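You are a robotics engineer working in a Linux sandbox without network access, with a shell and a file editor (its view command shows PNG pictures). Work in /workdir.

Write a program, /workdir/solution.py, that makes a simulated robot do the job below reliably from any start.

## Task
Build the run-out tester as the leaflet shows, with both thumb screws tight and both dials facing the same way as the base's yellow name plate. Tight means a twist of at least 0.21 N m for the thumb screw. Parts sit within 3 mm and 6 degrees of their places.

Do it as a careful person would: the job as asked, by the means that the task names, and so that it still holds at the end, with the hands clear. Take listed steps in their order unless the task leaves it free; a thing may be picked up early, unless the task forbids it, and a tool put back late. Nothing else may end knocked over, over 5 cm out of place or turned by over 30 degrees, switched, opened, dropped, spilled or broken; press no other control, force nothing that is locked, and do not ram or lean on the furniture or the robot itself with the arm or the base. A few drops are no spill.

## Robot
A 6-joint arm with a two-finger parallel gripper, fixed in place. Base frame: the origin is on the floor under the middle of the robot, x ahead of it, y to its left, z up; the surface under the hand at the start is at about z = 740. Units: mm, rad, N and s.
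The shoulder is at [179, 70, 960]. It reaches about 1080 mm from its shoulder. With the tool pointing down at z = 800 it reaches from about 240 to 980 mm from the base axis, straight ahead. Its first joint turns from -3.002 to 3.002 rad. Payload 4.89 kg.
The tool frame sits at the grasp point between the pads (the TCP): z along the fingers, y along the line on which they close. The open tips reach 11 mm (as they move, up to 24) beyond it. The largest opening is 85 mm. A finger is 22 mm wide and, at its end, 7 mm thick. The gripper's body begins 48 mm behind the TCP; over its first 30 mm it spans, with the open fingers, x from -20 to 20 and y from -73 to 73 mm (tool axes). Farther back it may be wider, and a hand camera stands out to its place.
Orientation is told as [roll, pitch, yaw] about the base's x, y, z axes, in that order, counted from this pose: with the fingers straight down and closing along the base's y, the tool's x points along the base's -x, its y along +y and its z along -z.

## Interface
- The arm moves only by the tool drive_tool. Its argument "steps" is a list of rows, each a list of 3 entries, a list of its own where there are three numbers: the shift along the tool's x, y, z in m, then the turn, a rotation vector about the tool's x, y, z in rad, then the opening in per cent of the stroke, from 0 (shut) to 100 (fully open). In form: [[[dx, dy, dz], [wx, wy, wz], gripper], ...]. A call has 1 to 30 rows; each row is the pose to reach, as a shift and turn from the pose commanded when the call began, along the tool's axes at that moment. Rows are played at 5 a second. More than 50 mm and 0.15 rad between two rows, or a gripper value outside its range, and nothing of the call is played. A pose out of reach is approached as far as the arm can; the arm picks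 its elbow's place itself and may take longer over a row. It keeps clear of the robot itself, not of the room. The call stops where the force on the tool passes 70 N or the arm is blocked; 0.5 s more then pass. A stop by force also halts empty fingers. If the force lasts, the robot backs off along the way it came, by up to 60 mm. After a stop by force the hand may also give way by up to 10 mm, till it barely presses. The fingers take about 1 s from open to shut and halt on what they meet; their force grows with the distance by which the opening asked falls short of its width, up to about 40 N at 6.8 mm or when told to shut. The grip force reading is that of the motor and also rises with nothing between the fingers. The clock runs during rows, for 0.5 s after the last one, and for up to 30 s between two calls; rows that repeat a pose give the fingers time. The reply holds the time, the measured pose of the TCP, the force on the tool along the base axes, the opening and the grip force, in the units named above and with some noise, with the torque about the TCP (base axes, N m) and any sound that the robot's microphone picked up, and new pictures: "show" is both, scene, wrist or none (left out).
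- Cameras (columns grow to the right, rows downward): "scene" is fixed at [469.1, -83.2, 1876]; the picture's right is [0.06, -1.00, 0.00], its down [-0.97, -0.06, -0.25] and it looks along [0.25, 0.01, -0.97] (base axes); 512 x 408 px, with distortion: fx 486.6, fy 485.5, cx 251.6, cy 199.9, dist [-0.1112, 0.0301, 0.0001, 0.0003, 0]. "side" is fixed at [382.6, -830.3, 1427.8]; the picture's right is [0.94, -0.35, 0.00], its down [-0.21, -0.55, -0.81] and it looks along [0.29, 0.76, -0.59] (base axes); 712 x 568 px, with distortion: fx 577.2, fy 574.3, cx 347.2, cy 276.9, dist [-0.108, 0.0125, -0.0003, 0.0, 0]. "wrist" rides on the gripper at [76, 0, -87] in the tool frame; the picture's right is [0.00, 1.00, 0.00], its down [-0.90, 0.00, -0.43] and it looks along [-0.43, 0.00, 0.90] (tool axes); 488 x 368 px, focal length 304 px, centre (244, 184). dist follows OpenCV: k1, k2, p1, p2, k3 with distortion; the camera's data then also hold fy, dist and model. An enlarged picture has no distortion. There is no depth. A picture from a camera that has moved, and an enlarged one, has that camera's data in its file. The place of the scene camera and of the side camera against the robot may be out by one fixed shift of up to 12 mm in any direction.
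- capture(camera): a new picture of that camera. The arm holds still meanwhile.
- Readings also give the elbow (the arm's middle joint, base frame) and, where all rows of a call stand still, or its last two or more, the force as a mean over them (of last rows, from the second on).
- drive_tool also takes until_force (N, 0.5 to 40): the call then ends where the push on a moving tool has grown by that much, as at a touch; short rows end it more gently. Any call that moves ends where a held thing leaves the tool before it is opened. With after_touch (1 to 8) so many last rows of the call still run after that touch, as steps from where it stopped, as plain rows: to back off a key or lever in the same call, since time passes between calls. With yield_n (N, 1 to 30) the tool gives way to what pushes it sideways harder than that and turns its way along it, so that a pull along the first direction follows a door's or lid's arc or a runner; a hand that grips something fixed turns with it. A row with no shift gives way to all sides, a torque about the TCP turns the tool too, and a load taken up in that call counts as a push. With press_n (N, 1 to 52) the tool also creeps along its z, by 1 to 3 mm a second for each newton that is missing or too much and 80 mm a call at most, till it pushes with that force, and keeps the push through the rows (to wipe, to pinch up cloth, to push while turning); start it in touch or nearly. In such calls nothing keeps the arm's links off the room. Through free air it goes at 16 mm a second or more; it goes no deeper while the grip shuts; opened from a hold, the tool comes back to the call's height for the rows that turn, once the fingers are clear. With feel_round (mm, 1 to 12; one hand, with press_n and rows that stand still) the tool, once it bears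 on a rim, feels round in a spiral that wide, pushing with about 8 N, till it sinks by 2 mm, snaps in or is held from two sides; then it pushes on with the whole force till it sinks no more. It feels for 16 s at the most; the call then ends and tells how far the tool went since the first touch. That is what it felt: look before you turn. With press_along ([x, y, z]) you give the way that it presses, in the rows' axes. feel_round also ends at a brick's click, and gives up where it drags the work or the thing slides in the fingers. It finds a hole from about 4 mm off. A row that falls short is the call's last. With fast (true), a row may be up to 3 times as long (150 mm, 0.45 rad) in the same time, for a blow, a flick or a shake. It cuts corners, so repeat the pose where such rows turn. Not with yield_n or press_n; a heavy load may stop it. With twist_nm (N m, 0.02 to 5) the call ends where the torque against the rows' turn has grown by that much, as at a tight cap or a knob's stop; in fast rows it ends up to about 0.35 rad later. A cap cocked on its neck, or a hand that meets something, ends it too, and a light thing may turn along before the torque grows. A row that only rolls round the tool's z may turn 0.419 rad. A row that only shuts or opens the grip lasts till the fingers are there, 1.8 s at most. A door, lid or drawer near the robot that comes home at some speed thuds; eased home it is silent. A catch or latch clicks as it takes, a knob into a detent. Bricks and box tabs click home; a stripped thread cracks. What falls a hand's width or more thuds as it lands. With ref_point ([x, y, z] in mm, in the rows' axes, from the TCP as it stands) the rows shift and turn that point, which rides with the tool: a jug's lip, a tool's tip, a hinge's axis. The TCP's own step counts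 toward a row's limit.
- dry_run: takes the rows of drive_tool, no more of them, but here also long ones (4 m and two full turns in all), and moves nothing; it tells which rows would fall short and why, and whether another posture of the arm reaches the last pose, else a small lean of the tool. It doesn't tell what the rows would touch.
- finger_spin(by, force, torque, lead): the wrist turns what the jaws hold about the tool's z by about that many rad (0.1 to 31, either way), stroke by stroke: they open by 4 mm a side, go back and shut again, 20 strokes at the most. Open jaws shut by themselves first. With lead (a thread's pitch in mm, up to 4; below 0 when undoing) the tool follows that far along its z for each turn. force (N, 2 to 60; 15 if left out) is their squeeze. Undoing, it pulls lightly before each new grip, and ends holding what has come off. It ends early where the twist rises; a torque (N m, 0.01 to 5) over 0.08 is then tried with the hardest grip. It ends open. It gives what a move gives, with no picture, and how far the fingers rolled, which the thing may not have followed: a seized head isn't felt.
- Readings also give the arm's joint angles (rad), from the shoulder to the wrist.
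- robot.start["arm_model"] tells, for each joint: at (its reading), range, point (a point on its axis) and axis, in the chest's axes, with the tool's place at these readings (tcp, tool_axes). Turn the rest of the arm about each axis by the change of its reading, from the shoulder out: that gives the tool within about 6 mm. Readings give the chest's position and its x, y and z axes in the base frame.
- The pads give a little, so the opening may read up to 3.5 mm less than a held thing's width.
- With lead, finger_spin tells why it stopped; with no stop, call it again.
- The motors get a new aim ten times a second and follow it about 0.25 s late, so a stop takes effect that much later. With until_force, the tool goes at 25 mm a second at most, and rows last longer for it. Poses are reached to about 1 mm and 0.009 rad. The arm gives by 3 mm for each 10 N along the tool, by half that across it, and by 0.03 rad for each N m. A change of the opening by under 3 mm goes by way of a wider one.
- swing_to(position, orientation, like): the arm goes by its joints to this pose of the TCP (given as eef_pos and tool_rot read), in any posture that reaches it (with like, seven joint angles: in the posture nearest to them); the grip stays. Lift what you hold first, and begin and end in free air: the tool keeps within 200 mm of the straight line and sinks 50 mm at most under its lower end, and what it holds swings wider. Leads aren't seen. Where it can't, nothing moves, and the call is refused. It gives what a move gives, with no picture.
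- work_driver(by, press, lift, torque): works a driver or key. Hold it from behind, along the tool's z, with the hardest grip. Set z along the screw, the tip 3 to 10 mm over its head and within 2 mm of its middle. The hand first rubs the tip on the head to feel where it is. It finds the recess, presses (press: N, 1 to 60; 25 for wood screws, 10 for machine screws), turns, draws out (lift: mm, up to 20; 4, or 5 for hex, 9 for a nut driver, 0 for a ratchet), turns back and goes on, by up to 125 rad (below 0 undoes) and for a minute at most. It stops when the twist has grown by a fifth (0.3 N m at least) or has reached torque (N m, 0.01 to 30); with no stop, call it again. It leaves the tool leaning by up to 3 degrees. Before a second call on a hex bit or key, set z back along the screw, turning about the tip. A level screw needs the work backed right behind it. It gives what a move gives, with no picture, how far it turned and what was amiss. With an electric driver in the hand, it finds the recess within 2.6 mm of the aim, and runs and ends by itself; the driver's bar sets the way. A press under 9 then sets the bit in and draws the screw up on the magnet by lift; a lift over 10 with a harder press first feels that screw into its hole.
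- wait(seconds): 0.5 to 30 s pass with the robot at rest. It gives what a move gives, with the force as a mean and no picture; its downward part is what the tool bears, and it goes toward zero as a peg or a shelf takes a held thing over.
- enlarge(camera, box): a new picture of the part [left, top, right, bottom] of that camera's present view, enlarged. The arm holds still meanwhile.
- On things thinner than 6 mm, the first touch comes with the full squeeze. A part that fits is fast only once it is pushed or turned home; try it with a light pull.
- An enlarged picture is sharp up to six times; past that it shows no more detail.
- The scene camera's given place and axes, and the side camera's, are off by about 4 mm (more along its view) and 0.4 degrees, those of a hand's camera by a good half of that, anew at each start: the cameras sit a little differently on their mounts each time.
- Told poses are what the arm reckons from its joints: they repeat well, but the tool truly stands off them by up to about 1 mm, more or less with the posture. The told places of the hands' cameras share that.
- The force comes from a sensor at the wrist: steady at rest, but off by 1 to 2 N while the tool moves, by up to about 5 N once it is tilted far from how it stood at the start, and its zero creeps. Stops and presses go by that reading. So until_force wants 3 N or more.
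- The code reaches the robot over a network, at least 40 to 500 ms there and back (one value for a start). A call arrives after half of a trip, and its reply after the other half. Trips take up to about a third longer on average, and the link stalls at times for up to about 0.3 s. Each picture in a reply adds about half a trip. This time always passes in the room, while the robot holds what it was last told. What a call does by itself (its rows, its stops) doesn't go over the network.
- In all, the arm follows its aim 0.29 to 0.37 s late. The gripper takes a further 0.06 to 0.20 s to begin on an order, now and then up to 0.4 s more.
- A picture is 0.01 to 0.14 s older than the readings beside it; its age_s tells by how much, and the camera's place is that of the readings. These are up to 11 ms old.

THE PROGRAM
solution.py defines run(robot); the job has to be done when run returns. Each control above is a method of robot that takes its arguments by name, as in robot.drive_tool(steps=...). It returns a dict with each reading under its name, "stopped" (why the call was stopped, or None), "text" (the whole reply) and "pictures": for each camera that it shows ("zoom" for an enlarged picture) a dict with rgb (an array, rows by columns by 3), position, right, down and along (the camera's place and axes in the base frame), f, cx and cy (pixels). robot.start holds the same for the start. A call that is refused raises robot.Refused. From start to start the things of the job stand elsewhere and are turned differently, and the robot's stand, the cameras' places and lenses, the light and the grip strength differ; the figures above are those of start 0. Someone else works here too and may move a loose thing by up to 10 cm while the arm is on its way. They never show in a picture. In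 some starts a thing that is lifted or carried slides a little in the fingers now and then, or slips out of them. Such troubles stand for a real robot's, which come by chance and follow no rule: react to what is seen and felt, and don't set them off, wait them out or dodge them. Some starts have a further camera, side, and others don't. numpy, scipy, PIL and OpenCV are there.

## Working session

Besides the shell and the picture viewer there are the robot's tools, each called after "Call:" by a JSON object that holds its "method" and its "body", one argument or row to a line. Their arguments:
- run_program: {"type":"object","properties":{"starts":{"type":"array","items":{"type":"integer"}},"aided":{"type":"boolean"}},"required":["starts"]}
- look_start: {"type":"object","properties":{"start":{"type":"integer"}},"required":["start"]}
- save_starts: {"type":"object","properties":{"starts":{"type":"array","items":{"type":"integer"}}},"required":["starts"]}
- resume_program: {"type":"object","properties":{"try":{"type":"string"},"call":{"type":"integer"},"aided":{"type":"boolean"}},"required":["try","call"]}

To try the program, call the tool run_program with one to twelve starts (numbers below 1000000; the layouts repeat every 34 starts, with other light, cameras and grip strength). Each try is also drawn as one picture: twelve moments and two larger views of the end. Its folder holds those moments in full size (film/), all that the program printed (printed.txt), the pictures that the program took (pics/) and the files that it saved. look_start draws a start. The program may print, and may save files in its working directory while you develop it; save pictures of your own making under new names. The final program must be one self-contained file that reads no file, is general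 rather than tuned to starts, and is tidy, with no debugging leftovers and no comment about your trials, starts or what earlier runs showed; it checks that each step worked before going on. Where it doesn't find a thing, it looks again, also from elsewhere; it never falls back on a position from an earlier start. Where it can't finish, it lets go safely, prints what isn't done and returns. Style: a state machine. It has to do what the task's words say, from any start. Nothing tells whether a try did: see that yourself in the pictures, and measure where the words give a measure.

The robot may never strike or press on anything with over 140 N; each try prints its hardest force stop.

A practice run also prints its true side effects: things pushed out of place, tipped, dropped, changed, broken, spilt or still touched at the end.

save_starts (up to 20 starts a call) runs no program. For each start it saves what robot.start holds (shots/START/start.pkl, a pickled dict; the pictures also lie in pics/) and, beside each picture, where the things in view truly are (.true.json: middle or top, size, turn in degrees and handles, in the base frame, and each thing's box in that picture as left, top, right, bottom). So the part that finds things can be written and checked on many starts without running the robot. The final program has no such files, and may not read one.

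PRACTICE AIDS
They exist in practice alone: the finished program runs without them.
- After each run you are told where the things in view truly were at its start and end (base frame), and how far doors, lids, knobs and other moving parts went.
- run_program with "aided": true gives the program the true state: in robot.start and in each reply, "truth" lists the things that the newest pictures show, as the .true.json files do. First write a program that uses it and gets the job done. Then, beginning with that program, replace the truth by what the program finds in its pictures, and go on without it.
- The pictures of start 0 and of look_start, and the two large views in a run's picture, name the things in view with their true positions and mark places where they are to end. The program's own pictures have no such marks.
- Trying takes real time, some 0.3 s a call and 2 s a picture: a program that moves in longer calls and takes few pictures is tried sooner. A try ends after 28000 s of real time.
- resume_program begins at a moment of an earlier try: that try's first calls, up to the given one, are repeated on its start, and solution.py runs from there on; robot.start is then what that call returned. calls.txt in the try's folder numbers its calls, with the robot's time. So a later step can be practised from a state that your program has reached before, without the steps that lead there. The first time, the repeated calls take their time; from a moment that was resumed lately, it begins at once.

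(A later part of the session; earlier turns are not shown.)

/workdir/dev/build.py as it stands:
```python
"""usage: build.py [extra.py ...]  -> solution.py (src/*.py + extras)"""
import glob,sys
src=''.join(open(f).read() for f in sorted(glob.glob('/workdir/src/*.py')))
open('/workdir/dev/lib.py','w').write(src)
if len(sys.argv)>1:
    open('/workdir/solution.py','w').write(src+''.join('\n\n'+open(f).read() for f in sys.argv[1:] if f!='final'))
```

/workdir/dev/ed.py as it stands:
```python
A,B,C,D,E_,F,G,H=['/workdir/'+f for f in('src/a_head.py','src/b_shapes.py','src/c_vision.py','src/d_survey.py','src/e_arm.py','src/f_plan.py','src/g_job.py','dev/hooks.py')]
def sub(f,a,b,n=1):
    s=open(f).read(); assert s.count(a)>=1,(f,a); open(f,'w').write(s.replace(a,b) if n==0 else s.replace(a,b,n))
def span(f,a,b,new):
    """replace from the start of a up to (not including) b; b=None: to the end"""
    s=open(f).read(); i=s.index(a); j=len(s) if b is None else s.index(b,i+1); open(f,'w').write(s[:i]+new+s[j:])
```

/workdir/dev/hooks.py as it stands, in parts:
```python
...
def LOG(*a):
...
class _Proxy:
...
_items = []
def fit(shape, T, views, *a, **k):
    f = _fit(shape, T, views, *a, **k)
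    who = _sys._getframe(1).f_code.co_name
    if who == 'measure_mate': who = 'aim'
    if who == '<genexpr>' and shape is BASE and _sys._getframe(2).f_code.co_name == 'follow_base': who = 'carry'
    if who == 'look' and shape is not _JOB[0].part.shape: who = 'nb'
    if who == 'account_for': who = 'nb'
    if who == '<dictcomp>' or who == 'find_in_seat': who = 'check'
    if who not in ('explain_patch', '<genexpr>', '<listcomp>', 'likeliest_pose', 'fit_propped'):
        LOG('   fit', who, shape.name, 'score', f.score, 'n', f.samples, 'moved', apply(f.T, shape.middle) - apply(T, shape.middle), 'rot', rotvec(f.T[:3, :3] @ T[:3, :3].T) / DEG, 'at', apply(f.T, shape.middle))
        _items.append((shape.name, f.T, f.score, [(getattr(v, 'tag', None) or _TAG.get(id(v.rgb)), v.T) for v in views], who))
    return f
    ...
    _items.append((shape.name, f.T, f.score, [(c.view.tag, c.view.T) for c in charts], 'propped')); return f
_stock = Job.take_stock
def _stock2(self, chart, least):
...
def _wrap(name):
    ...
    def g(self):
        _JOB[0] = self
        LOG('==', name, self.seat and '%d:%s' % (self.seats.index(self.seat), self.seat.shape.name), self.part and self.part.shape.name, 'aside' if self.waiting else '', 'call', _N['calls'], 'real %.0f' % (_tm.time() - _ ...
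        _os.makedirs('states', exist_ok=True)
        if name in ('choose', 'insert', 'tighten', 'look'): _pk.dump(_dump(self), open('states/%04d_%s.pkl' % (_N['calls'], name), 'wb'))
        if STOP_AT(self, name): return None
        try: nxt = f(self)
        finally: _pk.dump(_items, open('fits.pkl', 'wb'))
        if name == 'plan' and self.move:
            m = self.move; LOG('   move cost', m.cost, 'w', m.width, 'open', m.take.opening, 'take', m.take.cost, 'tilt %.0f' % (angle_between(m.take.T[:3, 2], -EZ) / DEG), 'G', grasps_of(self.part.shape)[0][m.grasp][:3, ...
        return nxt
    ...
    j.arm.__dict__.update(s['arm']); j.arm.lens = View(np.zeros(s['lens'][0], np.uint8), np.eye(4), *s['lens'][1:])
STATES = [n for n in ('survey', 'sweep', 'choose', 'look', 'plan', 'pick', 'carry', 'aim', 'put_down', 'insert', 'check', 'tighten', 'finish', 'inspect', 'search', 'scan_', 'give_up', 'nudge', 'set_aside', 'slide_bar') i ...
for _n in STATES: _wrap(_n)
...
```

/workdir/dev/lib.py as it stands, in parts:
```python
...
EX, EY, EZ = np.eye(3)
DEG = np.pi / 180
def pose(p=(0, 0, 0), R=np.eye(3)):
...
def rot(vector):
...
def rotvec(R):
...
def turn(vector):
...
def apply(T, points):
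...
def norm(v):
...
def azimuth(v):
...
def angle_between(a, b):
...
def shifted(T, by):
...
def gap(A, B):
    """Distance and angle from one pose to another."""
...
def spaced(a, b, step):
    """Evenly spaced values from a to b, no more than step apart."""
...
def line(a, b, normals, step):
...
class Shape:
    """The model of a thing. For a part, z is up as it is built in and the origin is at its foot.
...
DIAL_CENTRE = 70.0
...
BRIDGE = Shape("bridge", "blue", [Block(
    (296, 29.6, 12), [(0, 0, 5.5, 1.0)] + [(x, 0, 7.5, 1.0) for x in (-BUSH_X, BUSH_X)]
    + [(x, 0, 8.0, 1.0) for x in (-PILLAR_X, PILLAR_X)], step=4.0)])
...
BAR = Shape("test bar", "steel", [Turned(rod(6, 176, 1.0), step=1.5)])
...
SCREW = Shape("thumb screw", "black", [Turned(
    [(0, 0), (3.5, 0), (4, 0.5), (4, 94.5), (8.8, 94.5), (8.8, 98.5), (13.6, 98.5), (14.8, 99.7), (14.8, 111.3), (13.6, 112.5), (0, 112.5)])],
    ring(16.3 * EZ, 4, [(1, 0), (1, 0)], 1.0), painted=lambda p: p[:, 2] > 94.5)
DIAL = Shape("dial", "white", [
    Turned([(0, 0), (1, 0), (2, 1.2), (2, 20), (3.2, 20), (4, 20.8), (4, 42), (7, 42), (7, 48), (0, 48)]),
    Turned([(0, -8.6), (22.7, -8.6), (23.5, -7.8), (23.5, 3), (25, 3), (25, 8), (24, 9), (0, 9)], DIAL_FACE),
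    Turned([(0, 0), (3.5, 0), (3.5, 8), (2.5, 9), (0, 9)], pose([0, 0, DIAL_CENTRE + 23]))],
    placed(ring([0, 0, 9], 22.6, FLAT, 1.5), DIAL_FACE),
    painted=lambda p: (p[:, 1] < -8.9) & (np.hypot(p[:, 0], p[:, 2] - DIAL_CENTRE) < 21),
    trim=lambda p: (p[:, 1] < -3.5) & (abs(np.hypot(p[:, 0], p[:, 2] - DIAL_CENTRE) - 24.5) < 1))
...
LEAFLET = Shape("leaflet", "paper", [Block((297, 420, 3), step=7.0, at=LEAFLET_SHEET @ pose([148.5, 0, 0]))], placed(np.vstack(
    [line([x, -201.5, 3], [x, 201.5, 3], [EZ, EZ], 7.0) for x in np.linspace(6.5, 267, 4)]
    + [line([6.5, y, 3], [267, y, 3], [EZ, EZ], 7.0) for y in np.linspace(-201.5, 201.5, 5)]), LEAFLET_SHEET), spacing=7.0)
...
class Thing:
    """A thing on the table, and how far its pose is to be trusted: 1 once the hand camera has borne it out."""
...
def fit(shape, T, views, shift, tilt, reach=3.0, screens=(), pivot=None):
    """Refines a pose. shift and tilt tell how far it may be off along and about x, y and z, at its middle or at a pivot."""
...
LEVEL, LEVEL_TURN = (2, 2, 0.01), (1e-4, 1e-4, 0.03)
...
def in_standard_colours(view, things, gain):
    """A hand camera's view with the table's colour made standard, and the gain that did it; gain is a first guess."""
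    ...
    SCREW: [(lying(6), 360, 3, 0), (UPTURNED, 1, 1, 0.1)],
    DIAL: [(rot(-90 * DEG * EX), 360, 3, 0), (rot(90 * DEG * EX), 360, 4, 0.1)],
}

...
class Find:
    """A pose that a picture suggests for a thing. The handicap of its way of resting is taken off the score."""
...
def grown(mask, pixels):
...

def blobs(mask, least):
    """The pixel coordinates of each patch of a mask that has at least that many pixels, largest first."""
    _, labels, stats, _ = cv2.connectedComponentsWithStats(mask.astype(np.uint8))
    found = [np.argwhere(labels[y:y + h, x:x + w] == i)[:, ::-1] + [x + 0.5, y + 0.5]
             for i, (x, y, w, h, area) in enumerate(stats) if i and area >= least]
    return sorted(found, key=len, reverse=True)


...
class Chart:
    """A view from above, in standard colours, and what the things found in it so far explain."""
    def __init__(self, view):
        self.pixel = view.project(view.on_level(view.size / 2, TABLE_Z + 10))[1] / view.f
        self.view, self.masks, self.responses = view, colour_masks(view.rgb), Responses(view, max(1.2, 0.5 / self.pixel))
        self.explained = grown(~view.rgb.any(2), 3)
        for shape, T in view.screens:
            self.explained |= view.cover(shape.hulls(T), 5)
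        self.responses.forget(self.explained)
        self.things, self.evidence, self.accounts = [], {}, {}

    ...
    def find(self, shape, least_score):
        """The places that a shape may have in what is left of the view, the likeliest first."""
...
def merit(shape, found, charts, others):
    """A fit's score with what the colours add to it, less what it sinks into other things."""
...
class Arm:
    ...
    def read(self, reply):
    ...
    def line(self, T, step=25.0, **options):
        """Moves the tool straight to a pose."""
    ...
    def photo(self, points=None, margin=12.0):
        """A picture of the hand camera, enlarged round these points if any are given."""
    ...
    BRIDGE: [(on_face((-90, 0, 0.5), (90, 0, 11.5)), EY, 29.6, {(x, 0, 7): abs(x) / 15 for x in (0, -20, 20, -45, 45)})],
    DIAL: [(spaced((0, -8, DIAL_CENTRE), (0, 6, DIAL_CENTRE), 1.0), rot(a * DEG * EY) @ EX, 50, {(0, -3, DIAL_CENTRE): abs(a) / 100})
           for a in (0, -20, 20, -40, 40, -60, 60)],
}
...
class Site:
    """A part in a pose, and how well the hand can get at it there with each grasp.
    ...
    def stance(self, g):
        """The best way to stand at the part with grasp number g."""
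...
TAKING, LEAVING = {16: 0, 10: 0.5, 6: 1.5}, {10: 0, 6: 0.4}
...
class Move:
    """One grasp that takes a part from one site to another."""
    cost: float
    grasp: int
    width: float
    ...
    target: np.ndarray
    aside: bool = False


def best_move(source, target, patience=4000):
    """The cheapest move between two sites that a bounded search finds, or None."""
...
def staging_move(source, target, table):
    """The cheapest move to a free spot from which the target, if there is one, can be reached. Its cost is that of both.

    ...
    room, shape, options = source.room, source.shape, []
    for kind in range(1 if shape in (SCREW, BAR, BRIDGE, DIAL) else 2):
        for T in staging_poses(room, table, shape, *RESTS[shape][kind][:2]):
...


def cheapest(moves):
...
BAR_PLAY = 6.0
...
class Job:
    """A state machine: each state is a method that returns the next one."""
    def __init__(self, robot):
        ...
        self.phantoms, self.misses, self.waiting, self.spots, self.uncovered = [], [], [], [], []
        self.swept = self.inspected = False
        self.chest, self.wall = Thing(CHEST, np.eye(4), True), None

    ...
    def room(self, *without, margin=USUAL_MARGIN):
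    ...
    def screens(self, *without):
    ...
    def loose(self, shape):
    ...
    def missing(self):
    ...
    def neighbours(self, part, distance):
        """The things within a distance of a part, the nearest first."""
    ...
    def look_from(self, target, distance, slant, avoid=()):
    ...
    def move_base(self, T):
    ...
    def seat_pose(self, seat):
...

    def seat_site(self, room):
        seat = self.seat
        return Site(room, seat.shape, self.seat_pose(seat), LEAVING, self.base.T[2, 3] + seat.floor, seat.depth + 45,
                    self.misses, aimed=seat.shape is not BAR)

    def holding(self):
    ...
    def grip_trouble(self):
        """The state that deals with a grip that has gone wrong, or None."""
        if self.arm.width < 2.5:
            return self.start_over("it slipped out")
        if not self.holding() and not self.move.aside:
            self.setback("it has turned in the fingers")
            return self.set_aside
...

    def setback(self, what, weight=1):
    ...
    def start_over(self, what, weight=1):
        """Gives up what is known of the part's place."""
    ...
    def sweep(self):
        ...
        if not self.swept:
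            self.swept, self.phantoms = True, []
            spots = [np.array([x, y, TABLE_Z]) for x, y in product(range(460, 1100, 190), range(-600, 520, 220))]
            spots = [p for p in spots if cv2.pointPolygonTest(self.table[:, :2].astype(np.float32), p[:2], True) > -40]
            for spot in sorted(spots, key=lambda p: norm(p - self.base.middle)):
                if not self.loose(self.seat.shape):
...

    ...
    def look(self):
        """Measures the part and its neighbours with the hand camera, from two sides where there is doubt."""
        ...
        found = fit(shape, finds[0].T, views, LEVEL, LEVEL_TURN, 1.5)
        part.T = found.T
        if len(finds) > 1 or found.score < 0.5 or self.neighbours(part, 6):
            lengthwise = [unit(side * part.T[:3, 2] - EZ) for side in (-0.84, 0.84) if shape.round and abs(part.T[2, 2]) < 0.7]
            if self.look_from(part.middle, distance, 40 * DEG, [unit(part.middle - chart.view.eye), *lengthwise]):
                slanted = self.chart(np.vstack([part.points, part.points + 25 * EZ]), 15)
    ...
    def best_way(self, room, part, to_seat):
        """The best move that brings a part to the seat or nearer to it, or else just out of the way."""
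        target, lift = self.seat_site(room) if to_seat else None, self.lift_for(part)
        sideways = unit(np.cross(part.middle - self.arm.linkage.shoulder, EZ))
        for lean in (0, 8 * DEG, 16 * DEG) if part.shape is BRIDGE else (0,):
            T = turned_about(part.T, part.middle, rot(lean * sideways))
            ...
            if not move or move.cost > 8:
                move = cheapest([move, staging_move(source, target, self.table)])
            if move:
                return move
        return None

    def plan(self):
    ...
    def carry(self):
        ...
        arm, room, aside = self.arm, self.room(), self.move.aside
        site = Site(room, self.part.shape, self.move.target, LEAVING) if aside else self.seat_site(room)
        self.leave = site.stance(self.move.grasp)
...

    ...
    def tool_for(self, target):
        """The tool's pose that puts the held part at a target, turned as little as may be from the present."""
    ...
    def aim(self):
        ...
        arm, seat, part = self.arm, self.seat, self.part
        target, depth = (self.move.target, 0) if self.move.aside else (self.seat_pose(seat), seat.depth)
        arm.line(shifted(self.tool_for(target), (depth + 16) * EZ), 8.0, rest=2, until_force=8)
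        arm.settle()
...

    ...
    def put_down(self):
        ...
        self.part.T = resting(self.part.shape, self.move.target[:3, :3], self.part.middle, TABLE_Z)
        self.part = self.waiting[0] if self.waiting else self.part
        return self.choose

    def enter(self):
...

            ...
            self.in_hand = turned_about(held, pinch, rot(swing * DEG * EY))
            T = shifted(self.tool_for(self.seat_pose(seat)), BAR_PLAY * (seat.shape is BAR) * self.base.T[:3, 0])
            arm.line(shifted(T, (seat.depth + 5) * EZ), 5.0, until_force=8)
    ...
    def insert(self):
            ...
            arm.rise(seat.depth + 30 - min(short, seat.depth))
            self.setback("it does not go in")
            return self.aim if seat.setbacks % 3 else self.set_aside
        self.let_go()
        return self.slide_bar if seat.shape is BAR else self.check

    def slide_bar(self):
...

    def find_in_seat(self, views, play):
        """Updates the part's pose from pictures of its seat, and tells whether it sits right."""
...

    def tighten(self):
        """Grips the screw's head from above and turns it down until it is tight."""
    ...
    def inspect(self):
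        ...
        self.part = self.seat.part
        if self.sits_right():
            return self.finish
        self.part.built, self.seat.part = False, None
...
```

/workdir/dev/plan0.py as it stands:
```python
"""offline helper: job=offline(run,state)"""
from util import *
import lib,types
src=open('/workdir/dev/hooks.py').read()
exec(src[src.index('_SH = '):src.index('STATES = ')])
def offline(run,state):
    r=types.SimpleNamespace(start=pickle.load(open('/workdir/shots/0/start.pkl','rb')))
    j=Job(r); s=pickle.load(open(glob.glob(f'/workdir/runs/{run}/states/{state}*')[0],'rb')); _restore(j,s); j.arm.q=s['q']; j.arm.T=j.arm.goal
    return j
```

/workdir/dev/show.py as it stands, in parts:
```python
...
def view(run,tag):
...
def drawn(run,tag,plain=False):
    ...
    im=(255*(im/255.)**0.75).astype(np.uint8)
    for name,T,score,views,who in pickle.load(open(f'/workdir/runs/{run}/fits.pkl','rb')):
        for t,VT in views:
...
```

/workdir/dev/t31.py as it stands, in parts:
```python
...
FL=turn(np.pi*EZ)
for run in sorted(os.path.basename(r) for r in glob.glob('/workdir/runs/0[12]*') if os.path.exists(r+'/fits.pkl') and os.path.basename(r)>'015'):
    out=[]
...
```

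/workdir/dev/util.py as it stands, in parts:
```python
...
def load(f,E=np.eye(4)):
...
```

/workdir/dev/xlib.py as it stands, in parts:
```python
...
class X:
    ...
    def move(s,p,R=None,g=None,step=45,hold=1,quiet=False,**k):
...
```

```bash
cd /workdir/dev; cat > e1.py <<'E'
from ed import *
sub(B,'DIAL = Shape("dial", "white", [','DIAL = Shape("dial", "pale", [')
sub(B,'[(0, -8.6), (22.7, -8.6), (23.5, -7.8), (23.5, 3)','[(0, -9), (22, -9), (23.5, -7.5), (23.5, 3)')
sub(B,'painted=lambda p: (p[:, 1] < -8.9) &','painted=lambda p: (abs(p[:, 1]) > 8.9) &')
sub(D,'(rot(90 * DEG * EX), 360, 4, 0.1)],\n}','(rot(90 * DEG * EX), 360, 3, 0.03)],\n}')
sub(D,'''        self.explained = grown(~view.rgb.any(2), 3)
''','''        self.masks["pale"] = self.masks["white"] | broad(self.masks["steel"], 14 / self.pixel)
        self.explained = grown(~view.rgb.any(2), 3)
''')
sub(D,'''def blobs(mask, least):''','''def broad(mask, radius):
    """What is left of a mask where a disc of this radius fits into it."""
    core = cv2.distanceTransform(mask.astype(np.uint8), cv2.DIST_L2, 5) > radius
    return cv2.distanceTransform((~core).astype(np.uint8), cv2.DIST_L2, 5) < radius


def blobs(mask, least):''')
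sub(F,'shape in (SCREW, BAR, BRIDGE, DIAL) else 2','shape in (SCREW, BAR, BRIDGE) else 2')
sub(G,'''        part.T = found.T
        if len(finds) > 1 or''','''        part.T = found.T
        if shape is DIAL:
            finds.append(Find(found.T @ turn(np.pi * EZ), found.score, finds[0].handicap))
        if len(finds) > 1 or''')
sub(G,'''        if self.arm.width < 2.5:
            return self.start_over("it slipped out")
''','''        if self.arm.width < 2.5:
            survey = self.start_over("it slipped out")
            return survey if self.move.aside else self.peek
''')
sub(G,'''        self.part = self.waiting[0] if self.waiting else self.part
        return self.choose
''','''        self.part = self.waiting[0] if self.waiting else self.part
        return self.peek if self.refusals else self.choose
''')
sub(G,'''            self.setback("it does not go in")
            return self.aim if seat.setbacks % 3 else self.set_aside
''','''            self.setback("it does not go in")
            self.refusals += 1
            return self.aim if self.refusals < 3 else self.set_aside
        self.refusals = 0
''')
sub(G,'''        self.swept = self.inspected = False
''','''        self.swept, self.inspected, self.refusals = False, False, 0
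''')
span(G,'    def find_in_seat(self','    def tighten(self','''    def seat_views(self):
        """Pictures of the seat from above and from the side."""
        points, views = apply(self.seat_pose(self.seat), self.seat.shape.points), []
        for slant in (0, 40 * DEG):
            if self.look_from(points.mean(0), 210 + 0.5 * self.seat.shape.radius, slant):
                views.append(self.arm.photo(points, 20))
        return views or [self.arm.photo(points, 20)]

    def find_in_seat(self, views, play):
        """The part's best fit in its seat, where it may stand proud and a dial may face any way."""
        shape, T = self.seat.shape, self.seat_pose(self.seat)
        wrong = [shifted(T, z * EZ) for z in (4, 8, 13)] + [T @ turn(a * DEG * EZ) for a in range(15, 360, 15) if shape is DIAL]
        right, *others = (fit(shape, P, views, (play, play, 3), (0.005, 0.005, 0.1), 2.0, self.screens(self.part)) for P in (T, *wrong))
        return max([right] + [f for f in others if f.score > right.score + 0.08], key=lambda f: f.score)

    def sits_right(self, views, play=1.0):
        """Updates the part's pose from pictures of its seat, and tells whether it sits right."""
        found, T = self.find_in_seat(views, play), self.seat_pose(self.seat)
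        right = found.score > 0.28 and found.T[2, 3] < T[2, 3] + 2 + play and gap(found.T, T)[1] < 4 * DEG
        self.part.T = pose([*found.T[:2, 3], T[2, 3]], T[:3, :3]) if right else found.T
        return right

    def peek(self):
        """Looks whether a part has dropped into the seat."""
        self.part, self.refusals = None, 0
        found = self.find_in_seat(self.seat_views(), 1.0)
        if found.score < 0.42:
            return self.survey
        self.part = Thing(self.seat.shape, found.T)
        self.things.append(self.part)
        return self.check

    def check(self):
        """Looks whether the part sits in its seat. The bar, a dial and any part in doubt get a closer look."""
        seat, part = self.seat, self.part
        points = apply(self.seat_pose(seat), part.shape.points)
        plain = part.shape not in (BAR, DIAL) and self.sits_right([self.arm.photo(points, 16)], 0.2)
        if not (plain or self.sits_right(self.seat_views())):
            self.setback("it does not sit right")
            return self.look
        part.built, seat.part = True, part
        return self.tighten if seat.shape is SCREW else self.choose

''')
sub(G,'''        if self.sits_right():
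            return self.finish''','''        if self.sits_right(self.seat_views()):
            return self.finish''')
sub(H,"'set_aside', 'slide_bar')","'set_aside', 'slide_bar', 'peek')")
sub(H,"    if who == '<dictcomp>' or who == 'find_in_seat': who = 'check'\n","")
sub(H,"_stock = Job.take_stock","""_fis = Job.find_in_seat
def _fis2(self, views, play):
    f = _fis(self, views, play); shape = self.seat.shape; T = self.seat_pose(self.seat)
    LOG('   fit check', shape.name, 'score', f.score, 'n', f.samples, 'moved', apply(f.T, shape.middle) - apply(T, shape.middle), 'rot', rotvec(f.T[:3, :3] @ T[:3, :3].T) / DEG, 'at', apply(f.T, shape.middle))
    _items.append((shape.name, f.T, f.score, [(v.tag, v.T) for v in views], 'check')); return f
Job.find_in_seat = _fis2
_stock = Job.take_stock""")
E
python3 e1.py && cd .. && python3 dev/build.py && cat dev/brief.py | head -40; python3 dev/brief.py 020_start21 | cut -c1-500 | head -8; ls dev/*.py | tr '\n' ' '
```

```text
"""brief.py run_dir [from_seat]: one line per part move"""
import sys,re
for d in sys.argv[1:]:
    print('#####',d); out='';chk=[]
    L=open(f'/workdir/runs/{d}/log.txt').read().split('\n'); st=''
    def nums(s): return re.findall(r'-?\d+\.?\d*(?:e-?\d+)?',s)
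    def vec(l,key): return ','.join('%.1f'%float(x) for x in nums(l.split(key)[1].split(']')[0]))
    for i,l in enumerate(L):
        w=l.split()
        if not w: continue
        if chk and not l.startswith('   fit check'):
            out+=' chk%.2f z%s'%max(chk); chk=[]
        if w[0]=='==':
            st=w[1]
            if st in('nudge','look','survey','finish','sweep','inspect','give_up'):
                if out: print(out)
                out='%s %s #%s r%s'%(st[:6],' '.join(w[2:-4]).replace('None',''),w[-3],w[-1])
            elif st not in('plan','pick','carry','aim','check','choose'): out+=' '+st[:3].upper()
        elif w[0]=='!!': out+=' !!'+' '.join(w[2:])
        elif w[0]=='fit':
            sc=float(l.split('score')[1].split()[0])
            if w[1]=='nb' or w[1]=='likeliest_pose': pass
            elif w[1]=='check': chk.append((sc,vec(l,' at ').split(',')[2]))
            elif w[1]=='measure_in_hand': out+=' hand%.2f(%s;%s)'%(sc,vec(l,'moved'),vec(l,'rot').split(',')[1])
            elif w[1] in('pick','aim'): out+=' %s%.2f(%s)'%(w[1][0],sc,','.join(vec(l,'moved').split(',')[:2]))
            else: out+=' %s%.2f'%(w[1][0],sc)
        elif w[0]=='likeliest': out+=' two'+w[1]
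        elif w[0]=='find' and st=='look': out+=' f'+re.search(r' (-?\d\.\d\d) ',l).group(1)
        elif w[0]=='move': out+=' cost%s t%s'%(w[2],l.split('tilt')[1].split()[0])+(' ASIDE' if 'aside' in l else '')
        elif w[0][0]=='#':
            if 'feel' in l: out+=' FEEL'
            if st in('insert',) and ('press_n' in l or 'until' in l): out+=' z%s F(%s)'%(nums(l.split('[')[1])[2],vec(l,' F '))
            tail=l.split(' w ')[1].split(' ',1)[1].strip() if ' w ' in l else ''
            tail=re.sub(r"\[.hardest press of base[^\]]*\]","",tail).strip()
            if tail and "TOUCH" not in tail: out+=' {%s}'%tail[:170]
        elif w[0] in('Traceback','File') or 'Error' in l: out+='\n'+l
    print(out)
##### 020_start21
survey 0:dowel  #0 r0 c0.66 SEA
look 0:dowel dowel #38 r355 f0.71 l0.72 l0.73 cost1.65 t0 p0.73(-0.2,0.5) c0.64 c0.64 hand0.72(0.1,0.2,-0.1;0.0) a0.75(-0.1,-0.1) INS z814.8 F(-0.3,0.0,-0.2) z795.6 F(-0.3,0.3,0.4) z795.4 F(-3.9,2.5,15.8) chk0.74 z769.6
look 1:dowel dowel #57 r423 f0.71 l0.74 l0.73 cost2.08 t7 p0.75(-0.7,0.2) c0.61 c0.61 hand0.71(-0.0,0.1,-0.3;-0.0) a0.69(0.6,-0.1) INS z816.2 F(-0.4,-0.3,-0.4) z797.0 F(-0.5,0.0,0.4) z796.9 F(-3.4,1.4,13.0) chk0.78 z769.0
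look 2:dowel dowel #76 r477 f0.75 l0.79 l0.79 cost1.81 t0 p0.84(0.3,0.4) c0.61 c0.61 {stopped in row 6: the held thing left the tool; the commanded pose is now the measured one} !!it slipped out
survey 2:dowel  #87 r513 SEA
look 2:dowel dowel #107 r596 f0.83 l0.81 l0.82 two0.79 cost1.65 t0 p0.70(-0.0,0.3) c0.59 c0.59 hand0.77(0.0,0.3,-0.3;-0.1) a0.62(-0.0,-0.1) INS z827.5 F(-0.1,-0.4,1.2) z827.6 F(-0.4,-0.3,0.4) FEEL z827.4 F(-1.0,-2.2,6.1) {['the tool went since the first touch: [0.3, 1.2, -0.2]']} z827.5 F(-0.4,-0.8,1.1) FEEL z826.7 F(-0.4,-1.4,8.8) {['the tool went since the first touch: [-0.2, 0.5, -0.3]']} z827.1 F(-0.4,-0.6,1.0) z826.7 F(-0.7,0.5,14.0) !!it does not go in hand0.78(0.0,-0.0,-0.5;0.3) a0.56(0.4
look 2:dowel dowel #152 r739 f0.68 l0.73 l0.73 cost1.65 t0 p0.75(-0.2,-0.1) c0.60 c0.60 hand0.69(-0.2,0.1,-0.7;-0.1) a0.61(-0.2,-0.1) INS z827.6 F(-0.3,0.4,1.0) z827.6 F(-0.5,0.2,0.6) FEEL z827.2 F(0.8,-0.4,6.7) {['the tool went since the first touch: [-0.7, 0.3, -0.2]']} z827.3 F(0.0,0.0,1.1) FEEL z826.9 F(-1.4,-1.2,8.5) {['the tool went since the first touch: [0.6, 0.6, -0.2]']} z827.0 F(-0.4,-0.3,0.9) z826.7 F(-0.7,-0.4,15.6) !!it does not go in hand0.69(0.2,0.2,-0.5;0.9) a0.56(-0.0,-0.2) INS
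dev/brief.py dev/build.py dev/dims.py dev/e1.py dev/ed.py dev/hooks.py dev/lib.py dev/lib_old.py dev/lk.py dev/mont.py dev/mos0.py dev/ph.py dev/plan0.py dev/refine.py dev/s.py dev/show.py dev/t1.py dev/t10.py dev/t11.py dev/t12.py dev/t13.py dev/t14.py dev/t15.py dev/t16.py dev/t17.py dev/t18.py dev/t19.py dev/t19b.py dev/t19c.py dev/t2.py dev/t20.py dev/t21.py dev/t22.py dev/t23.py dev/t24.py dev/t3.py dev/t30.py dev/t31.py dev/t32.py dev/t4.py dev/t5.py dev/t6.py dev/t7.py dev/t8.py dev/t9.py dev/util.py dev/xlib.py 
```

```bash
cd /workdir/dev; python3 - <<'E'
from ed import *
sub(G,"return self.peek if self.refusals else self.choose","return self.peek if self.refusals and not self.trouble else self.choose")
E
cd ..; python3 dev/build.py; cd dev; cat > t33.py <<'E'
"""replays the first survey of runs"""
from show import *
from plan0 import offline
import lib
for run in sys.argv[1:]:
    first=sorted(os.listdir(f'/workdir/runs/{run}/states'))[0][:4]
    j=offline(run,first); v=view(run,'p001'); old=list(j.things)
    j.things=[t for t in j.things if t.built or t.shape is LEAFLET]; j.part=None; j.phantoms=[]
    j.travel=lambda *a,**k:True; j.arm.scene_map=lambda: v
    t=time.time(); j.survey()
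    near=lambda a,ts: min([norm(a.middle-b.middle) for b in ts if b.shape is a.shape],default=99)
    print(run,'%.0fs'%(time.time()-t),'dials',[('%.2f'%t.trust,np.rint(t.middle).astype(int).tolist(),'up' if t.T[2,1]<0 else 'DOWN') for t in j.loose(DIAL)],
      'missing',[s.name for s in j.missing()],'new',[(t.shape.name,'%.2f'%t.trust,np.rint(t.middle).astype(int).tolist()) for t in j.things if near(t,old)>8],flush=True)
E
(python3 t33.py 020_start2{0,1,2,3,4,5,6} 018_start{0,3,7} > /tmp/o1.txt 2>&1 &  python3 t33.py 018_start{8,9,12,14} 016_start{1,5,13,15,16,18} > /tmp/o2.txt 2>&1; wait); cat /tmp/o1.txt /tmp/o2.txt | cut -c1-330
```

```text
020_start20 25s dials [('0.61', [624, -569, 749], 'DOWN'), ('0.61', [864, -264, 749], 'up')] missing [] new []
020_start21 25s dials [('0.61', [537, -368, 749], 'DOWN'), ('0.60', [931, -264, 749], 'DOWN')] missing [] new []
020_start22 23s dials [('0.61', [503, -329, 749], 'up'), ('0.55', [852, -418, 749], 'up')] missing [] new []
020_start23 25s dials [('0.67', [648, -503, 749], 'up'), ('0.66', [764, -400, 749], 'up')] missing [] new []
020_start24 29s dials [('0.66', [860, -357, 749], 'DOWN')] missing ['dial', 'bush'] new [('dowel', '0.36', [766, -268, 798])]
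020_start25 25s dials [('0.64', [842, -182, 749], 'up'), ('0.63', [677, -513, 749], 'up')] missing ['dowel'] new []
020_start26 22s dials [('0.65', [638, -447, 749], 'up'), ('0.65', [634, -363, 749], 'up')] missing [] new [('end stop', '0.29', [807, 206, 797])]
018_start0 23s dials [('0.69', [801, -298, 749], 'up'), ('0.65', [1005, -213, 749], 'up')] missing [] new []
018_start3 27s dials [('0.65', [631, -329, 749], 'DOWN'), ('0.63', [732, -342, 749], 'up')] missing ['bush'] new []
018_start7 27s dials [('0.63', [605, -292, 749], 'DOWN'), ('0.62', [542, -432, 749], 'DOWN')] missing ['dowel'] new []
018_start8 24s dials [('0.63', [929, -437, 749], 'up'), ('0.62', [879, -515, 749], 'up')] missing [] new []
018_start9 31s dials [('0.64', [370, -224, 749], 'up'), ('0.57', [735, -187, 749], 'up')] missing [] new []
018_start12 25s dials [('0.69', [766, -263, 749], 'up'), ('0.64', [551, -621, 749], 'up')] missing [] new []
018_start14 26s dials [('0.64', [791, -457, 749], 'up'), ('0.60', [624, -200, 749], 'up')] missing [] new []
016_start1 23s dials [('0.65', [593, -516, 749], 'up'), ('0.54', [869, -223, 749], 'up')] missing [] new []
016_start5 25s dials [('0.64', [596, -470, 749], 'up'), ('0.55', [665, -354, 749], 'up')] missing [] new []
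016_start13 28s dials [('0.66', [569, -337, 749], 'up'), ('0.62', [690, -514, 749], 'up')] missing [] new []
016_start15 24s dials [('0.63', [661, -312, 749], 'up'), ('0.60', [1017, -238, 749], 'up')] missing [] new []
016_start16 25s dials [('0.65', [649, -266, 749], 'DOWN'), ('0.62', [658, -426, 749], 'up')] missing [] new []
016_start18 28s dials [('0.66', [712, -479, 749], 'up')] missing ['dial'] new []
```

```bash
cd /workdir/dev; cat > t34.py <<'E'
from show import *
FL=turn(np.pi*EZ)
for run in sorted(os.path.basename(r) for r in glob.glob('/workdir/runs/0[12]*') if os.path.exists(r+'/fits.pkl') and os.path.basename(r)>'015'):
    out=[]
    for n,T,s,vs,w in pickle.load(open(f'/workdir/runs/{run}/fits.pkl','rb')):
        if n!='dial' or w not in('final','look') or s<0.3 or any(t is None for t,_ in vs): continue
        key=(tuple(t for t,_ in vs))
        if out and out[-1][0]==key: continue
        views=[view(run,t) for t,_ in vs]; near=[t for t in views[0].things if t is not views[0].part and norm(t.middle-apply(T,DIAL.middle))<200]
        charts=[Chart(in_standard_colours(v,v.things,v.d['gain'])[0]) for v in views]
        scr=[(t.shape,t.T) for t in near]
        fs=[fit(DIAL,P,[c.view for c in charts],LEVEL,LEVEL_TURN,1.5,scr) for P in (T,T@FL)]
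        fd=charts[0].find(DIAL,0.25) if w=='look' else []
        out.append((key,w,[merit(DIAL,f,charts,near) for f in fs],''.join('%s%.2f'%('u' if f.T[2,1]<0 else 'D',f.score) for f in fd[:2])))
    if out: print(run,' | '.join('%s %.2f/%.2f %s'%(w[0],*r,fd) for k,w,r,fd in out),flush=True)
E
python3 t34.py | cut -c1-330
```

```text
015_start1 l 0.58/0.57 u0.65D0.60 | f 0.85/0.67 
015_start10 l 0.80/0.67 u0.67D0.61 | l 0.76/0.68 u0.64D0.59 | l 0.81/0.71 u0.69D0.61 | l 0.85/0.75 u0.73D0.68
015_start18 l 0.74/0.66 u0.66D0.61 | l 0.96/0.40 D0.35D0.32 | f 0.50/0.22  | l 0.23/0.22 D0.41u0.41 | l 0.23/0.24 D0.49D0.40 | f 0.75/0.53  | l 0.69/0.68 u0.60D0.60 | f 0.74/0.52  | l 0.95/0.42 D0.36D0.35 | f 0.55/0.19 
015_start2 l 1.04/0.84 u0.82D0.75 | l 0.87/0.71 
015_start4 l 0.79/0.65 u0.67D0.61 | l 0.72/0.68 D0.60u0.55
015_start6 l 0.73/0.64 u0.71u0.64 | f 0.81/0.62  | l 0.66/0.57 u0.58D0.51 | l 0.71/0.63 u0.62D0.56
015_start9 l 0.88/0.74 u0.75D0.67 | l 0.79/0.68 u0.65D0.61 | l 1.00/0.42 D0.35D0.35 | f 0.60/0.24  | l 0.56/0.48 D0.37u0.34 | f 0.87/0.55  | l 0.83/0.46 D0.44u0.40 | f 0.83/0.47  | l 0.63/0.86 u0.35D0.34 | f 0.55/0.90  | l 0.54/0.83 D0.67 | f 0.46/0.82  | l 0.48/0.81 D0.68 | f 0.44/0.76  | l 0.55/0.76 D0.60 | f 0.47/0.80  | l 0.
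016_start1 l 0.49/0.53 D0.65u0.63 | f 0.86/0.59  | l 0.85/0.70 u0.72D0.62 | l 0.72/0.60 u0.59D0.49
016_start13 l 0.92/0.71 u0.72D0.63 | l 1.00/0.77 u0.78D0.69
016_start15 l 0.81/0.68 u0.71D0.63 | l 0.92/0.75 u0.76D0.70 | l 0.91/0.76 u0.76D0.71
016_start16 l 0.81/0.68 u0.68D0.61 | l 0.97/0.79 u0.80D0.71
016_start18 l 0.74/0.68 u0.65D0.60 | l 0.81/0.33  | f 0.71/0.21 
016_start5 l 0.67/0.67 u0.64D0.62 | f 0.80/0.62  | l 0.86/0.68 u0.68D0.61 | l 0.73/0.62 u0.59D0.51
016_start9 l 0.87/0.72 u0.73D0.66 | l 0.75/0.60 u0.68D0.58 | f 0.71/0.54  | l 0.81/0.33  | l 0.80/0.72 u0.66D0.62 | l 0.79/0.60 u0.68D0.56
018_start0 l 0.99/0.73 u0.76D0.66 | l 0.82/0.68 u0.70D0.62 | l 0.84/0.70 u0.72D0.62 | l 0.58/0.47 u0.68D0.57
018_start12 l 0.86/0.75 u0.70D0.64 | l 0.86/0.72 u0.67D0.60 | l 0.80/0.70 u0.66D0.61
018_start3 l 0.71/0.66 u0.62D0.60 | l 0.79/0.71 u0.67D0.62
018_start7 l 0.85/0.72 u0.68D0.60 | l 0.85/0.70 u0.68D0.61
018_start8 l 0.84/0.70 u0.69D0.62 | l 1.02/0.83 u0.80D0.73 | l 0.89/0.71 u0.73D0.64 | f 0.88/0.59  | l 0.86/0.71 u0.72D0.65 | l 1.00/0.82 u0.80D0.73
018_start9 l 0.89/0.74 u0.74D0.67 | l 0.79/0.68 u0.65D0.61 | l 0.83/0.65 u0.68D0.60 | f 0.84/0.60  | l 0.90/0.73 u0.76D0.68
020_start20 l 0.54/0.80 D0.66 | f 0.47/0.82  | l 0.45/1.01 D0.34u0.34 | f 0.40/0.66  | l 0.94/0.79 u0.78D0.68 | f 0.88/0.62  | l 0.70/0.64 u0.60D0.57
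020_start22 l 0.99/0.76 u0.80D0.71 | l 0.71/0.60 D0.51 | l 0.78/0.72 u0.66D0.63
020_start23 l 0.83/0.69 u0.70D0.64 | l 0.90/0.72 u0.75D0.66
020_start24 l 0.52/0.86 D0.76D0.39 | f 0.41/0.76  | l 0.97/0.39  | f 0.84/0.32  | l 0.83/0.62 D0.68u0.54
020_start25 l 0.81/0.69 u0.66D0.60 | l 0.81/0.66 u0.69D0.63
020_start26 l 0.80/0.70 u0.73D0.66 | l 0.81/0.68 u0.71D0.66
```

```bash
cd /workdir/dev; cat > t35.py <<'E'
from show import *
from plan0 import offline
for run in sys.argv[1:]:
    L=open(f'/workdir/runs/{run}/log.txt').read().split('\n'); out=[]
    for k in ('18:dial','19:dial'):
        c=[int(l.split()[-3]) for l in L if l.startswith('== look '+k)]
        if not c: continue
        j=offline(run,'%04d_look'%c[0]); p=j.part
        if abs(p.T[2,1])<0.9: continue
        if p.T[2,1]<0: p.T=p.T@turn(np.pi*EZ)
        t=time.time(); m=j.best_way(j.room(p),p,True)
        out.append('%s %s %.0fs'%(k[:2],m and ('%.1f'%m.cost+' aside'*m.aside),time.time()-t))
    print(run,'base',np.rint(j.base.T[:2,3]),'yaw %.0f'%(azimuth(j.base.T[:3,0])/DEG),out,flush=True)
E
(python3 t35.py 020_start2{0,2,3,4,5,6} 018_start{0,3,7} 015_start{2,4} > /tmp/o1.txt 2>&1 &  python3 t35.py 018_start{8,9,12} 016_start{1,5,13,15,16,18} 015_start{6,10} > /tmp/o2.txt 2>&1; wait); cat /tmp/o1.txt /tmp/o2.txt | cut -c1-330
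```

```text
020_start20 base [675. -68.] yaw -85 ['18 4.8 1s', '19 8.4 aside 1s']
020_start22 base [567.  29.] yaw -173 ['18 4.3 0s', '19 8.6 aside 1s']
020_start23 base [698.  15.] yaw -90 ['18 5.4 0s', '19 5.4 0s']
020_start24 base [647. -41.] yaw -90 ['19 4.6 0s']
020_start25 base [600. -48.] yaw 130 ['18 8.0 aside 1s', '19 8.1 aside 2s']
020_start26 base [748. -30.] yaw -88 ['18 23.6 aside 1s', '19 8.3 aside 1s']
018_start0 base [747.  14.] yaw -90 ['18 9.5 aside 1s', '19 None 1s']
018_start3 base [695.  58.] yaw -89 ['18 5.0 0s', '19 8.7 aside 1s']
018_start7 base [690.   7.] yaw -91 ['18 5.2 0s', '19 4.7 0s']
015_start2 base [600. -54.] yaw -143 ['18 5.3 0s', '19 8.7 aside 2s']
015_start4 base [636. -99.] yaw -88 ['18 4.6 0s', '19 4.9 0s']
018_start8 base [797.  15.] yaw -90 ['18 25.9 aside 2s', '19 None 1s']
018_start9 base [464. -21.] yaw -157 ['18 8.2 aside 2s', '19 None 2s']
018_start12 base [529. -55.] yaw -179 ['18 4.9 0s', '19 5.0 0s']
016_start1 base [748. -84.] yaw -90 ['18 8.3 aside 1s', '19 4.5 0s']
016_start5 base [ 703. -117.] yaw -89 ['18 8.3 aside 2s', '19 4.5 0s']
016_start13 base [537.  -4.] yaw 141 ['18 4.1 0s', '19 7.9 aside 2s']
016_start15 base [651.  11.] yaw -110 ['18 5.1 0s', '19 None 1s']
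016_start16 base [644. -85.] yaw 2 ['18 4.6 0s', '19 4.8 0s']
016_start18 base [596.   7.] yaw 146 ['18 5.0 0s']
015_start6 base [486. -84.] yaw 138 ['18 5.3 0s', '19 4.8 0s']
015_start10 base [760.  18.] yaw -88 ['18 23.6 aside 1s', '19 8.3 aside 1s']
```

```bash
cd /workdir/dev; cat > e1.py <<'E'
from ed import *
sub(F,'''    DIAL: [(spaced((0, -8, DIAL_CENTRE), (0, 6, DIAL_CENTRE), 1.0), rot(a * DEG * EY) @ EX, 50, {(0, -3, DIAL_CENTRE): abs(a) / 100})
           for a in (0, -20, 20, -40, 40, -60, 60)],''','''    DIAL: [(spaced((0, front, DIAL_CENTRE), (0, back, DIAL_CENTRE), 1.0), rot(a * DEG * EY) @ EX, width, {(0, y, DIAL_CENTRE): abs(a) / 100})
           for a in (0, -20, 20, -40, 40, -60, 60) for front, back, width, y in ((-8, 6, 50, -3), (-2, 7, 47, 3))],''')
sub(F,'''    """One grasp that takes a part from one site to another."""''','''    """One grasp that takes a part from one site to another: aside, or into its seat, there turned by a twist."""''')
sub(F,'''    aside: bool = False
''','''    aside: bool = False
    twist: float = 0.0
''')
sub(G,'''    def seat_site(self, room):
        seat = self.seat
        return Site(room, seat.shape, self.seat_pose(seat), LEAVING, self.base.T[2, 3] + seat.floor, seat.depth + 45,
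                    self.misses, aimed=seat.shape is not BAR)
''','''    def seat_site(self, room, twist=0.0):
        seat = self.seat
        return Site(room, seat.shape, self.seat_pose(seat) @ turn(twist * EZ), LEAVING, self.base.T[2, 3] + seat.floor,
                    seat.depth + 45, self.misses, aimed=seat.shape is not BAR)

    def destination(self):
        return self.move.target if self.move.aside else self.seat_pose(self.seat) @ turn(self.move.twist * EZ)
''')
sub(G,'''        """The best move that brings a part to the seat or nearer to it, or else just out of the way."""''',
'''        """The best move that brings a part to the seat or nearer to it, or else just out of the way.

        A dial that the arm cannot seat facing the front is seated facing another way first, and then taken from above.
        """''')
sub(G,'''                move = cheapest([move, staging_move(source, target, self.table)])
''','''                move = cheapest([move, staging_move(source, target, self.table)])
            for twist in np.array([90, 180, 270]) * DEG if target and part.shape is DIAL and (not move or move.cost > 12) else ():
                detour = best_move(source, self.seat_site(room, twist))
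                move = cheapest([move, detour and replace(detour, cost=detour.cost + 8, twist=twist)])
''')
sub(G,"LEAVING) if aside else self.seat_site(room)","LEAVING) if aside else self.seat_site(room, self.move.twist)")
sub(G,'''        target, depth = (self.move.target, 0) if self.move.aside else (self.seat_pose(seat), seat.depth)
        arm.line(shifted(self.tool_for(target), (depth + 16) * EZ), 8.0, rest=2, until_force=8)''','''        height = 16 + (0 if self.move.aside else seat.depth)
        arm.line(shifted(self.tool_for(self.destination()), height * EZ), 8.0, rest=2, until_force=8)''')
sub(G,"T = shifted(self.tool_for(self.seat_pose(seat)), BAR_PLAY","T = shifted(self.tool_for(self.destination()), BAR_PLAY")
sub(G,"        return self.slide_bar if seat.shape is BAR else self.check","        return self.slide_bar if seat.shape is BAR else self.look if self.move.twist else self.check")
span(G,'    def peek(self)','    def check(self','''    def seat_is_taken(self):
        """Whether a part shows in the seat; if so, that becomes the part at hand."""
        self.part, self.refusals = None, 0
        found = self.find_in_seat(self.seat_views(), 1.0)
        if found.score > 0.42:
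            self.part = Thing(self.seat.shape, found.T)
            self.things.append(self.part)
        return self.part is not None

    def peek(self):
        """Looks whether a part has dropped into the seat."""
        return self.check if self.seat_is_taken() else self.survey

''')
sub(G,'''            self.swept, self.phantoms = True, []
''','''            self.swept, self.phantoms = True, []
            if self.seat_is_taken():
                return self.check
''')
sub(H,"'aside' if m.aside else '')","'aside' if m.aside else '', 'twist %.0f' % (m.twist / DEG) if m.twist else '')")
E
python3 e1.py; cd ..; python3 dev/build.py; cd dev; sed -i "s/' aside'\*m.aside)/' aside'*m.aside+' tw%.0f w%d'%(m.twist\/DEG,m.width))/" t35.py
(python3 t35.py 020_start2{0,2,3,4,5,6} 018_start{0,3,7} 015_start{2,4} > /tmp/o1.txt 2>&1 &  python3 t35.py 018_start{8,9,12} 016_start{1,5,13,15,16,18} 015_start{6,10} > /tmp/o2.txt 2>&1; wait); cat /tmp/o1.txt /tmp/o2.txt | cut -c1-330
```

```text
020_start20 base [675. -68.] yaw -85 ['18 4.0 tw0 w47 3s', '19 7.3 aside tw0 w47 2s']
020_start22 base [567.  29.] yaw -173 ['18 3.6 tw0 w47 0s', '19 7.5 aside tw0 w47 2s']
020_start23 base [698.  15.] yaw -90 ['18 5.4 tw0 w50 0s', '19 5.4 tw0 w50 0s']
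020_start24 base [647. -41.] yaw -90 ['19 3.8 tw0 w47 0s']
020_start25 base [600. -48.] yaw 130 ['18 5.4 tw0 w47 0s', '19 4.8 tw0 w47 1s']
020_start26 base [748. -30.] yaw -88 ['18 11.0 tw90 w47 2s', '19 7.6 aside tw0 w47 2s']
018_start0 base [747.  14.] yaw -90 ['18 9.0 aside tw0 w47 1s', '19 None 2s']
018_start3 base [695.  58.] yaw -89 ['18 5.0 tw0 w50 0s', '19 7.6 tw0 w47 0s']
018_start7 base [690.   7.] yaw -91 ['18 5.2 tw0 w50 0s', '19 4.4 tw0 w47 0s']
015_start2 base [600. -54.] yaw -143 ['18 4.0 tw0 w47 0s', '19 7.7 aside tw0 w47 1s']
015_start4 base [636. -99.] yaw -88 ['18 3.9 tw0 w47 0s', '19 3.9 tw0 w47 0s']
018_start8 base [797.  15.] yaw -90 ['18 24.8 aside tw0 w47 4s', '19 None 2s']
018_start9 base [464. -21.] yaw -157 ['18 7.3 aside tw0 w47 3s', '19 8.9 aside tw0 w47 3s']
018_start12 base [529. -55.] yaw -179 ['18 4.9 tw0 w50 0s', '19 4.8 tw0 w47 0s']
016_start1 base [748. -84.] yaw -90 ['18 7.8 aside tw0 w47 2s', '19 4.2 tw0 w47 0s']
016_start5 base [ 703. -117.] yaw -89 ['18 4.0 tw0 w47 0s', '19 3.9 tw0 w47 0s']
016_start13 base [537.  -4.] yaw 141 ['18 3.4 tw0 w47 0s', '19 4.9 tw0 w47 0s']
016_start15 base [651.  11.] yaw -110 ['18 5.1 tw0 w50 0s', '19 10.4 aside tw0 w47 2s']
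016_start16 base [644. -85.] yaw 2 ['18 3.7 tw0 w47 0s', '19 4.8 tw0 w50 0s']
016_start18 base [596.   7.] yaw 146 ['18 4.0 tw0 w47 0s']
015_start6 base [486. -84.] yaw 138 ['18 5.3 tw0 w50 0s', '19 3.9 tw0 w47 0s']
015_start10 base [760.  18.] yaw -88 ['18 13.2 tw90 w50 2s', '19 6.2 tw0 w47 0s']
```

```bash
cd /workdir/dev; cat > t36.py <<'E'
from show import *
from plan0 import offline
for run,k in (('018_start0','19:dial'),('018_start8','19:dial'),('018_start8','18:dial')):
    L=open(f'/workdir/runs/{run}/log.txt').read().split('\n'); out=[]
    c=[int(l.split()[-3]) for l in L if l.startswith('== look '+k)]
    j=offline(run,'%04d_look'%c[0]); p=j.part; room=j.room(p)
    print(run,p.middle,'stem az',azimuth(p.T[:3,2])/DEG,[t.shape.name for t in j.neighbours(p,40)])
    for T in (p.T,p.T@turn(np.pi*EZ)):
        s=Site(room,DIAL,T,TAKING); g=np.nonzero(np.isfinite(s.least))[0]
        ok=[x for x in g[:600] if np.isfinite(s.stance(x).cost)]
        print('  ',T[2,1].round(),len(g),len(ok),[ (lambda m: m and round(m.cost,1))(best_move(s,j.seat_site(room,a*DEG))) for a in (0,90,180,270)], (lambda m: m and round(m.cost,1))(staging_move(s,None,j.table)))
    print('  seat',[np.isfinite(j.seat_site(room,a*DEG).least).sum() for a in (0,90,180,270)])
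E
python3 t36.py; python3 brief.py 018_start0 018_start8 | grep "dial" | cut -c1-200
```

```text
018_start0 [1003.77 -213.99  748.6 ] stem az 46.081071765487934 ['leaflet']
   -1.0 304 0 [None, None, None, None] None
   1.0 307 0 [None, None, None, None] None
  seat [np.int64(4605), np.int64(10226), np.int64(4617), np.int64(10228)]
018_start8 [ 929.59 -437.    748.6 ] stem az -70.04793589331219 ['screw rack']
   -1.0 0 0 [None, None, None, None] None
   1.0 0 0 [None, None, None, None] None
  seat [np.int64(4061), np.int64(8688), np.int64(4079), np.int64(8680)]
018_start8 [ 879.44 -515.18  748.6 ] stem az -102.0 ['dial']
   -1.0 578 345 [None, None, None, None] 3.1
   1.0 579 160 [None, None, None, None] 5.1
  seat [np.int64(3066), np.int64(8608), np.int64(3086), np.int64(8608)]
look 18:dial dial #438 r2551 f0.77 l0.79 l0.80 cost4.22 t45 p0.66(0.5,0.0) c0.00 hand0.67(0.4,0.1,-0.2;0.4) a0.67(0.8,0.0) INS z932.8 F(-0.9,-0.5,-0.2) z920.4 F(-1.0,0.0,-0.4) z885.9 F(-0.7,0.0,1.5) z
look 19:dial dial #464 r2663 f0.69 l0.58 l0.58
nudge 19:dial dial #466 r2671 !!it has to be pushed clear
look 19:dial dial #471 r2711 f0.71 l0.06 l0.60 cost12.32 t30 ASIDE p0.50(-0.2,-0.3) hand0.56(0.2,0.2,0.1;-0.3) PUT
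look 19:dial dial #486 r2749 f0.68 l0.48 l0.66 cost4.46 t45 p0.77(0.0,-0.3) c0.00 hand0.67(0.5,0.1,-0.0;0.2) a0.67(0.2,0.4) INS z932.7 F(-1.0,-0.5,-0.1) z920.8 F(-0.7,0.0,0.3) z886.1 F(-0.5,-0.8,2.1) 
inspec 19:dial dial #511 r2843 chk0.65 z857.1
finish 18:dial dial #515 r2849
look 18:dial dial #430 r2404 f0.70 l0.60 l0.60 cost5.99 t23 ASIDE p0.66(0.3,-0.1) hand0.67(-0.2,0.2,0.1;0.3) PUT
look 18:dial dial #445 r2440 f0.80 l0.80 l0.80 cost3.18 t60 p0.65(-0.0,-0.3) c0.62 hand0.70(0.3,0.1,0.4;0.3) a0.63(0.8,-0.1) INS z935.2 F(-1.2,1.1,-0.2) z923.0 F(-1.8,1.5,-0.7) z888.3 F(-1.2,0.3,1.1) 
look 19:dial dial #468 r2535 f0.73 l0.63 l0.64 two0.62
nudge 19:dial dial #472 r2568 !!it has to be pushed clear
look 19:dial dial #478 r2626 f0.72 l0.30 l0.63 cost5.78 t15 ASIDE p0.65(0.5,-0.0) hand0.63(-0.1,0.1,0.1;0.3) PUT
look 19:dial dial #493 r2662 f0.80 l0.77 l0.77 cost3.28 t60 p0.64(-0.1,-0.2) c0.63 hand0.71(0.1,0.0,0.3;0.3) a0.64(0.4,-0.5) INS z934.9 F(-1.2,1.2,-0.6) z923.5 F(-1.8,1.1,-0.4) z888.2 F(-0.6,0.9,0.3) 
inspec 19:dial dial #516 r2767 chk0.63 z857.1
finish 18:dial dial #520 r2773
```

```bash
cd /workdir/dev; cat > t37.py <<'E'
from show import *
from plan0 import offline
for run,k,dx in (('018_start8','18:dial',0),('018_start8','18:dial',50),('018_start0','18:dial',30),('020_start26','18:dial',0),('020_start26','19:dial',60),('015_start10','18:dial',0),('016_start16','19:dial',150)):
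    L=open(f'/workdir/runs/{run}/log.txt').read().split('\n'); out=[]
    c=[int(l.split()[-3]) for l in L if l.startswith('== look '+k)]
    j=offline(run,'%04d_look'%c[0]); p=j.part; j.move_base(shifted(j.base.T,dx*EX))
    if p.T[2,1]<0: p.T=p.T@turn(np.pi*EZ)
    for i in range(5):
        m=j.best_way(j.room(p),p,True)
        out.append(m and '%.1f%s tw%.0f w%d tilt%.0f'%(m.cost,' aside'*m.aside,m.twist/DEG,m.width,angle_between(m.take.T[:3,2],-EZ)/DEG))
        if not m or not (m.aside or m.twist): break
        p.T=m.target
    print(run,np.rint(j.base.T[:2,3]),out,flush=True)
E
python3 t37.py
```

```text
018_start8 [798.  14.] ['24.8 aside tw0 w47 tilt30', '10.7 tw90 w47 tilt37', '0.2 tw0 w50 tilt0']
018_start8 [848.  14.] ['24.8 aside tw0 w47 tilt30', '10.8 tw90 w47 tilt37', '0.2 tw0 w50 tilt0']
018_start0 [777.  14.] ['9.7 aside tw0 w47 tilt0', '6.2 tw0 w50 tilt60']
020_start26 [748. -30.] ['11.0 tw90 w47 tilt38', '0.2 tw0 w50 tilt0']
020_start26 [808. -30.] ['23.1 aside tw0 w47 tilt0', '10.8 tw270 w47 tilt37', '0.3 tw0 w50 tilt0']
015_start10 [760.  18.] ['13.2 tw90 w50 tilt37', '0.2 tw0 w50 tilt0']
016_start16 [794. -85.] ['4.8 tw0 w50 tilt52']
```

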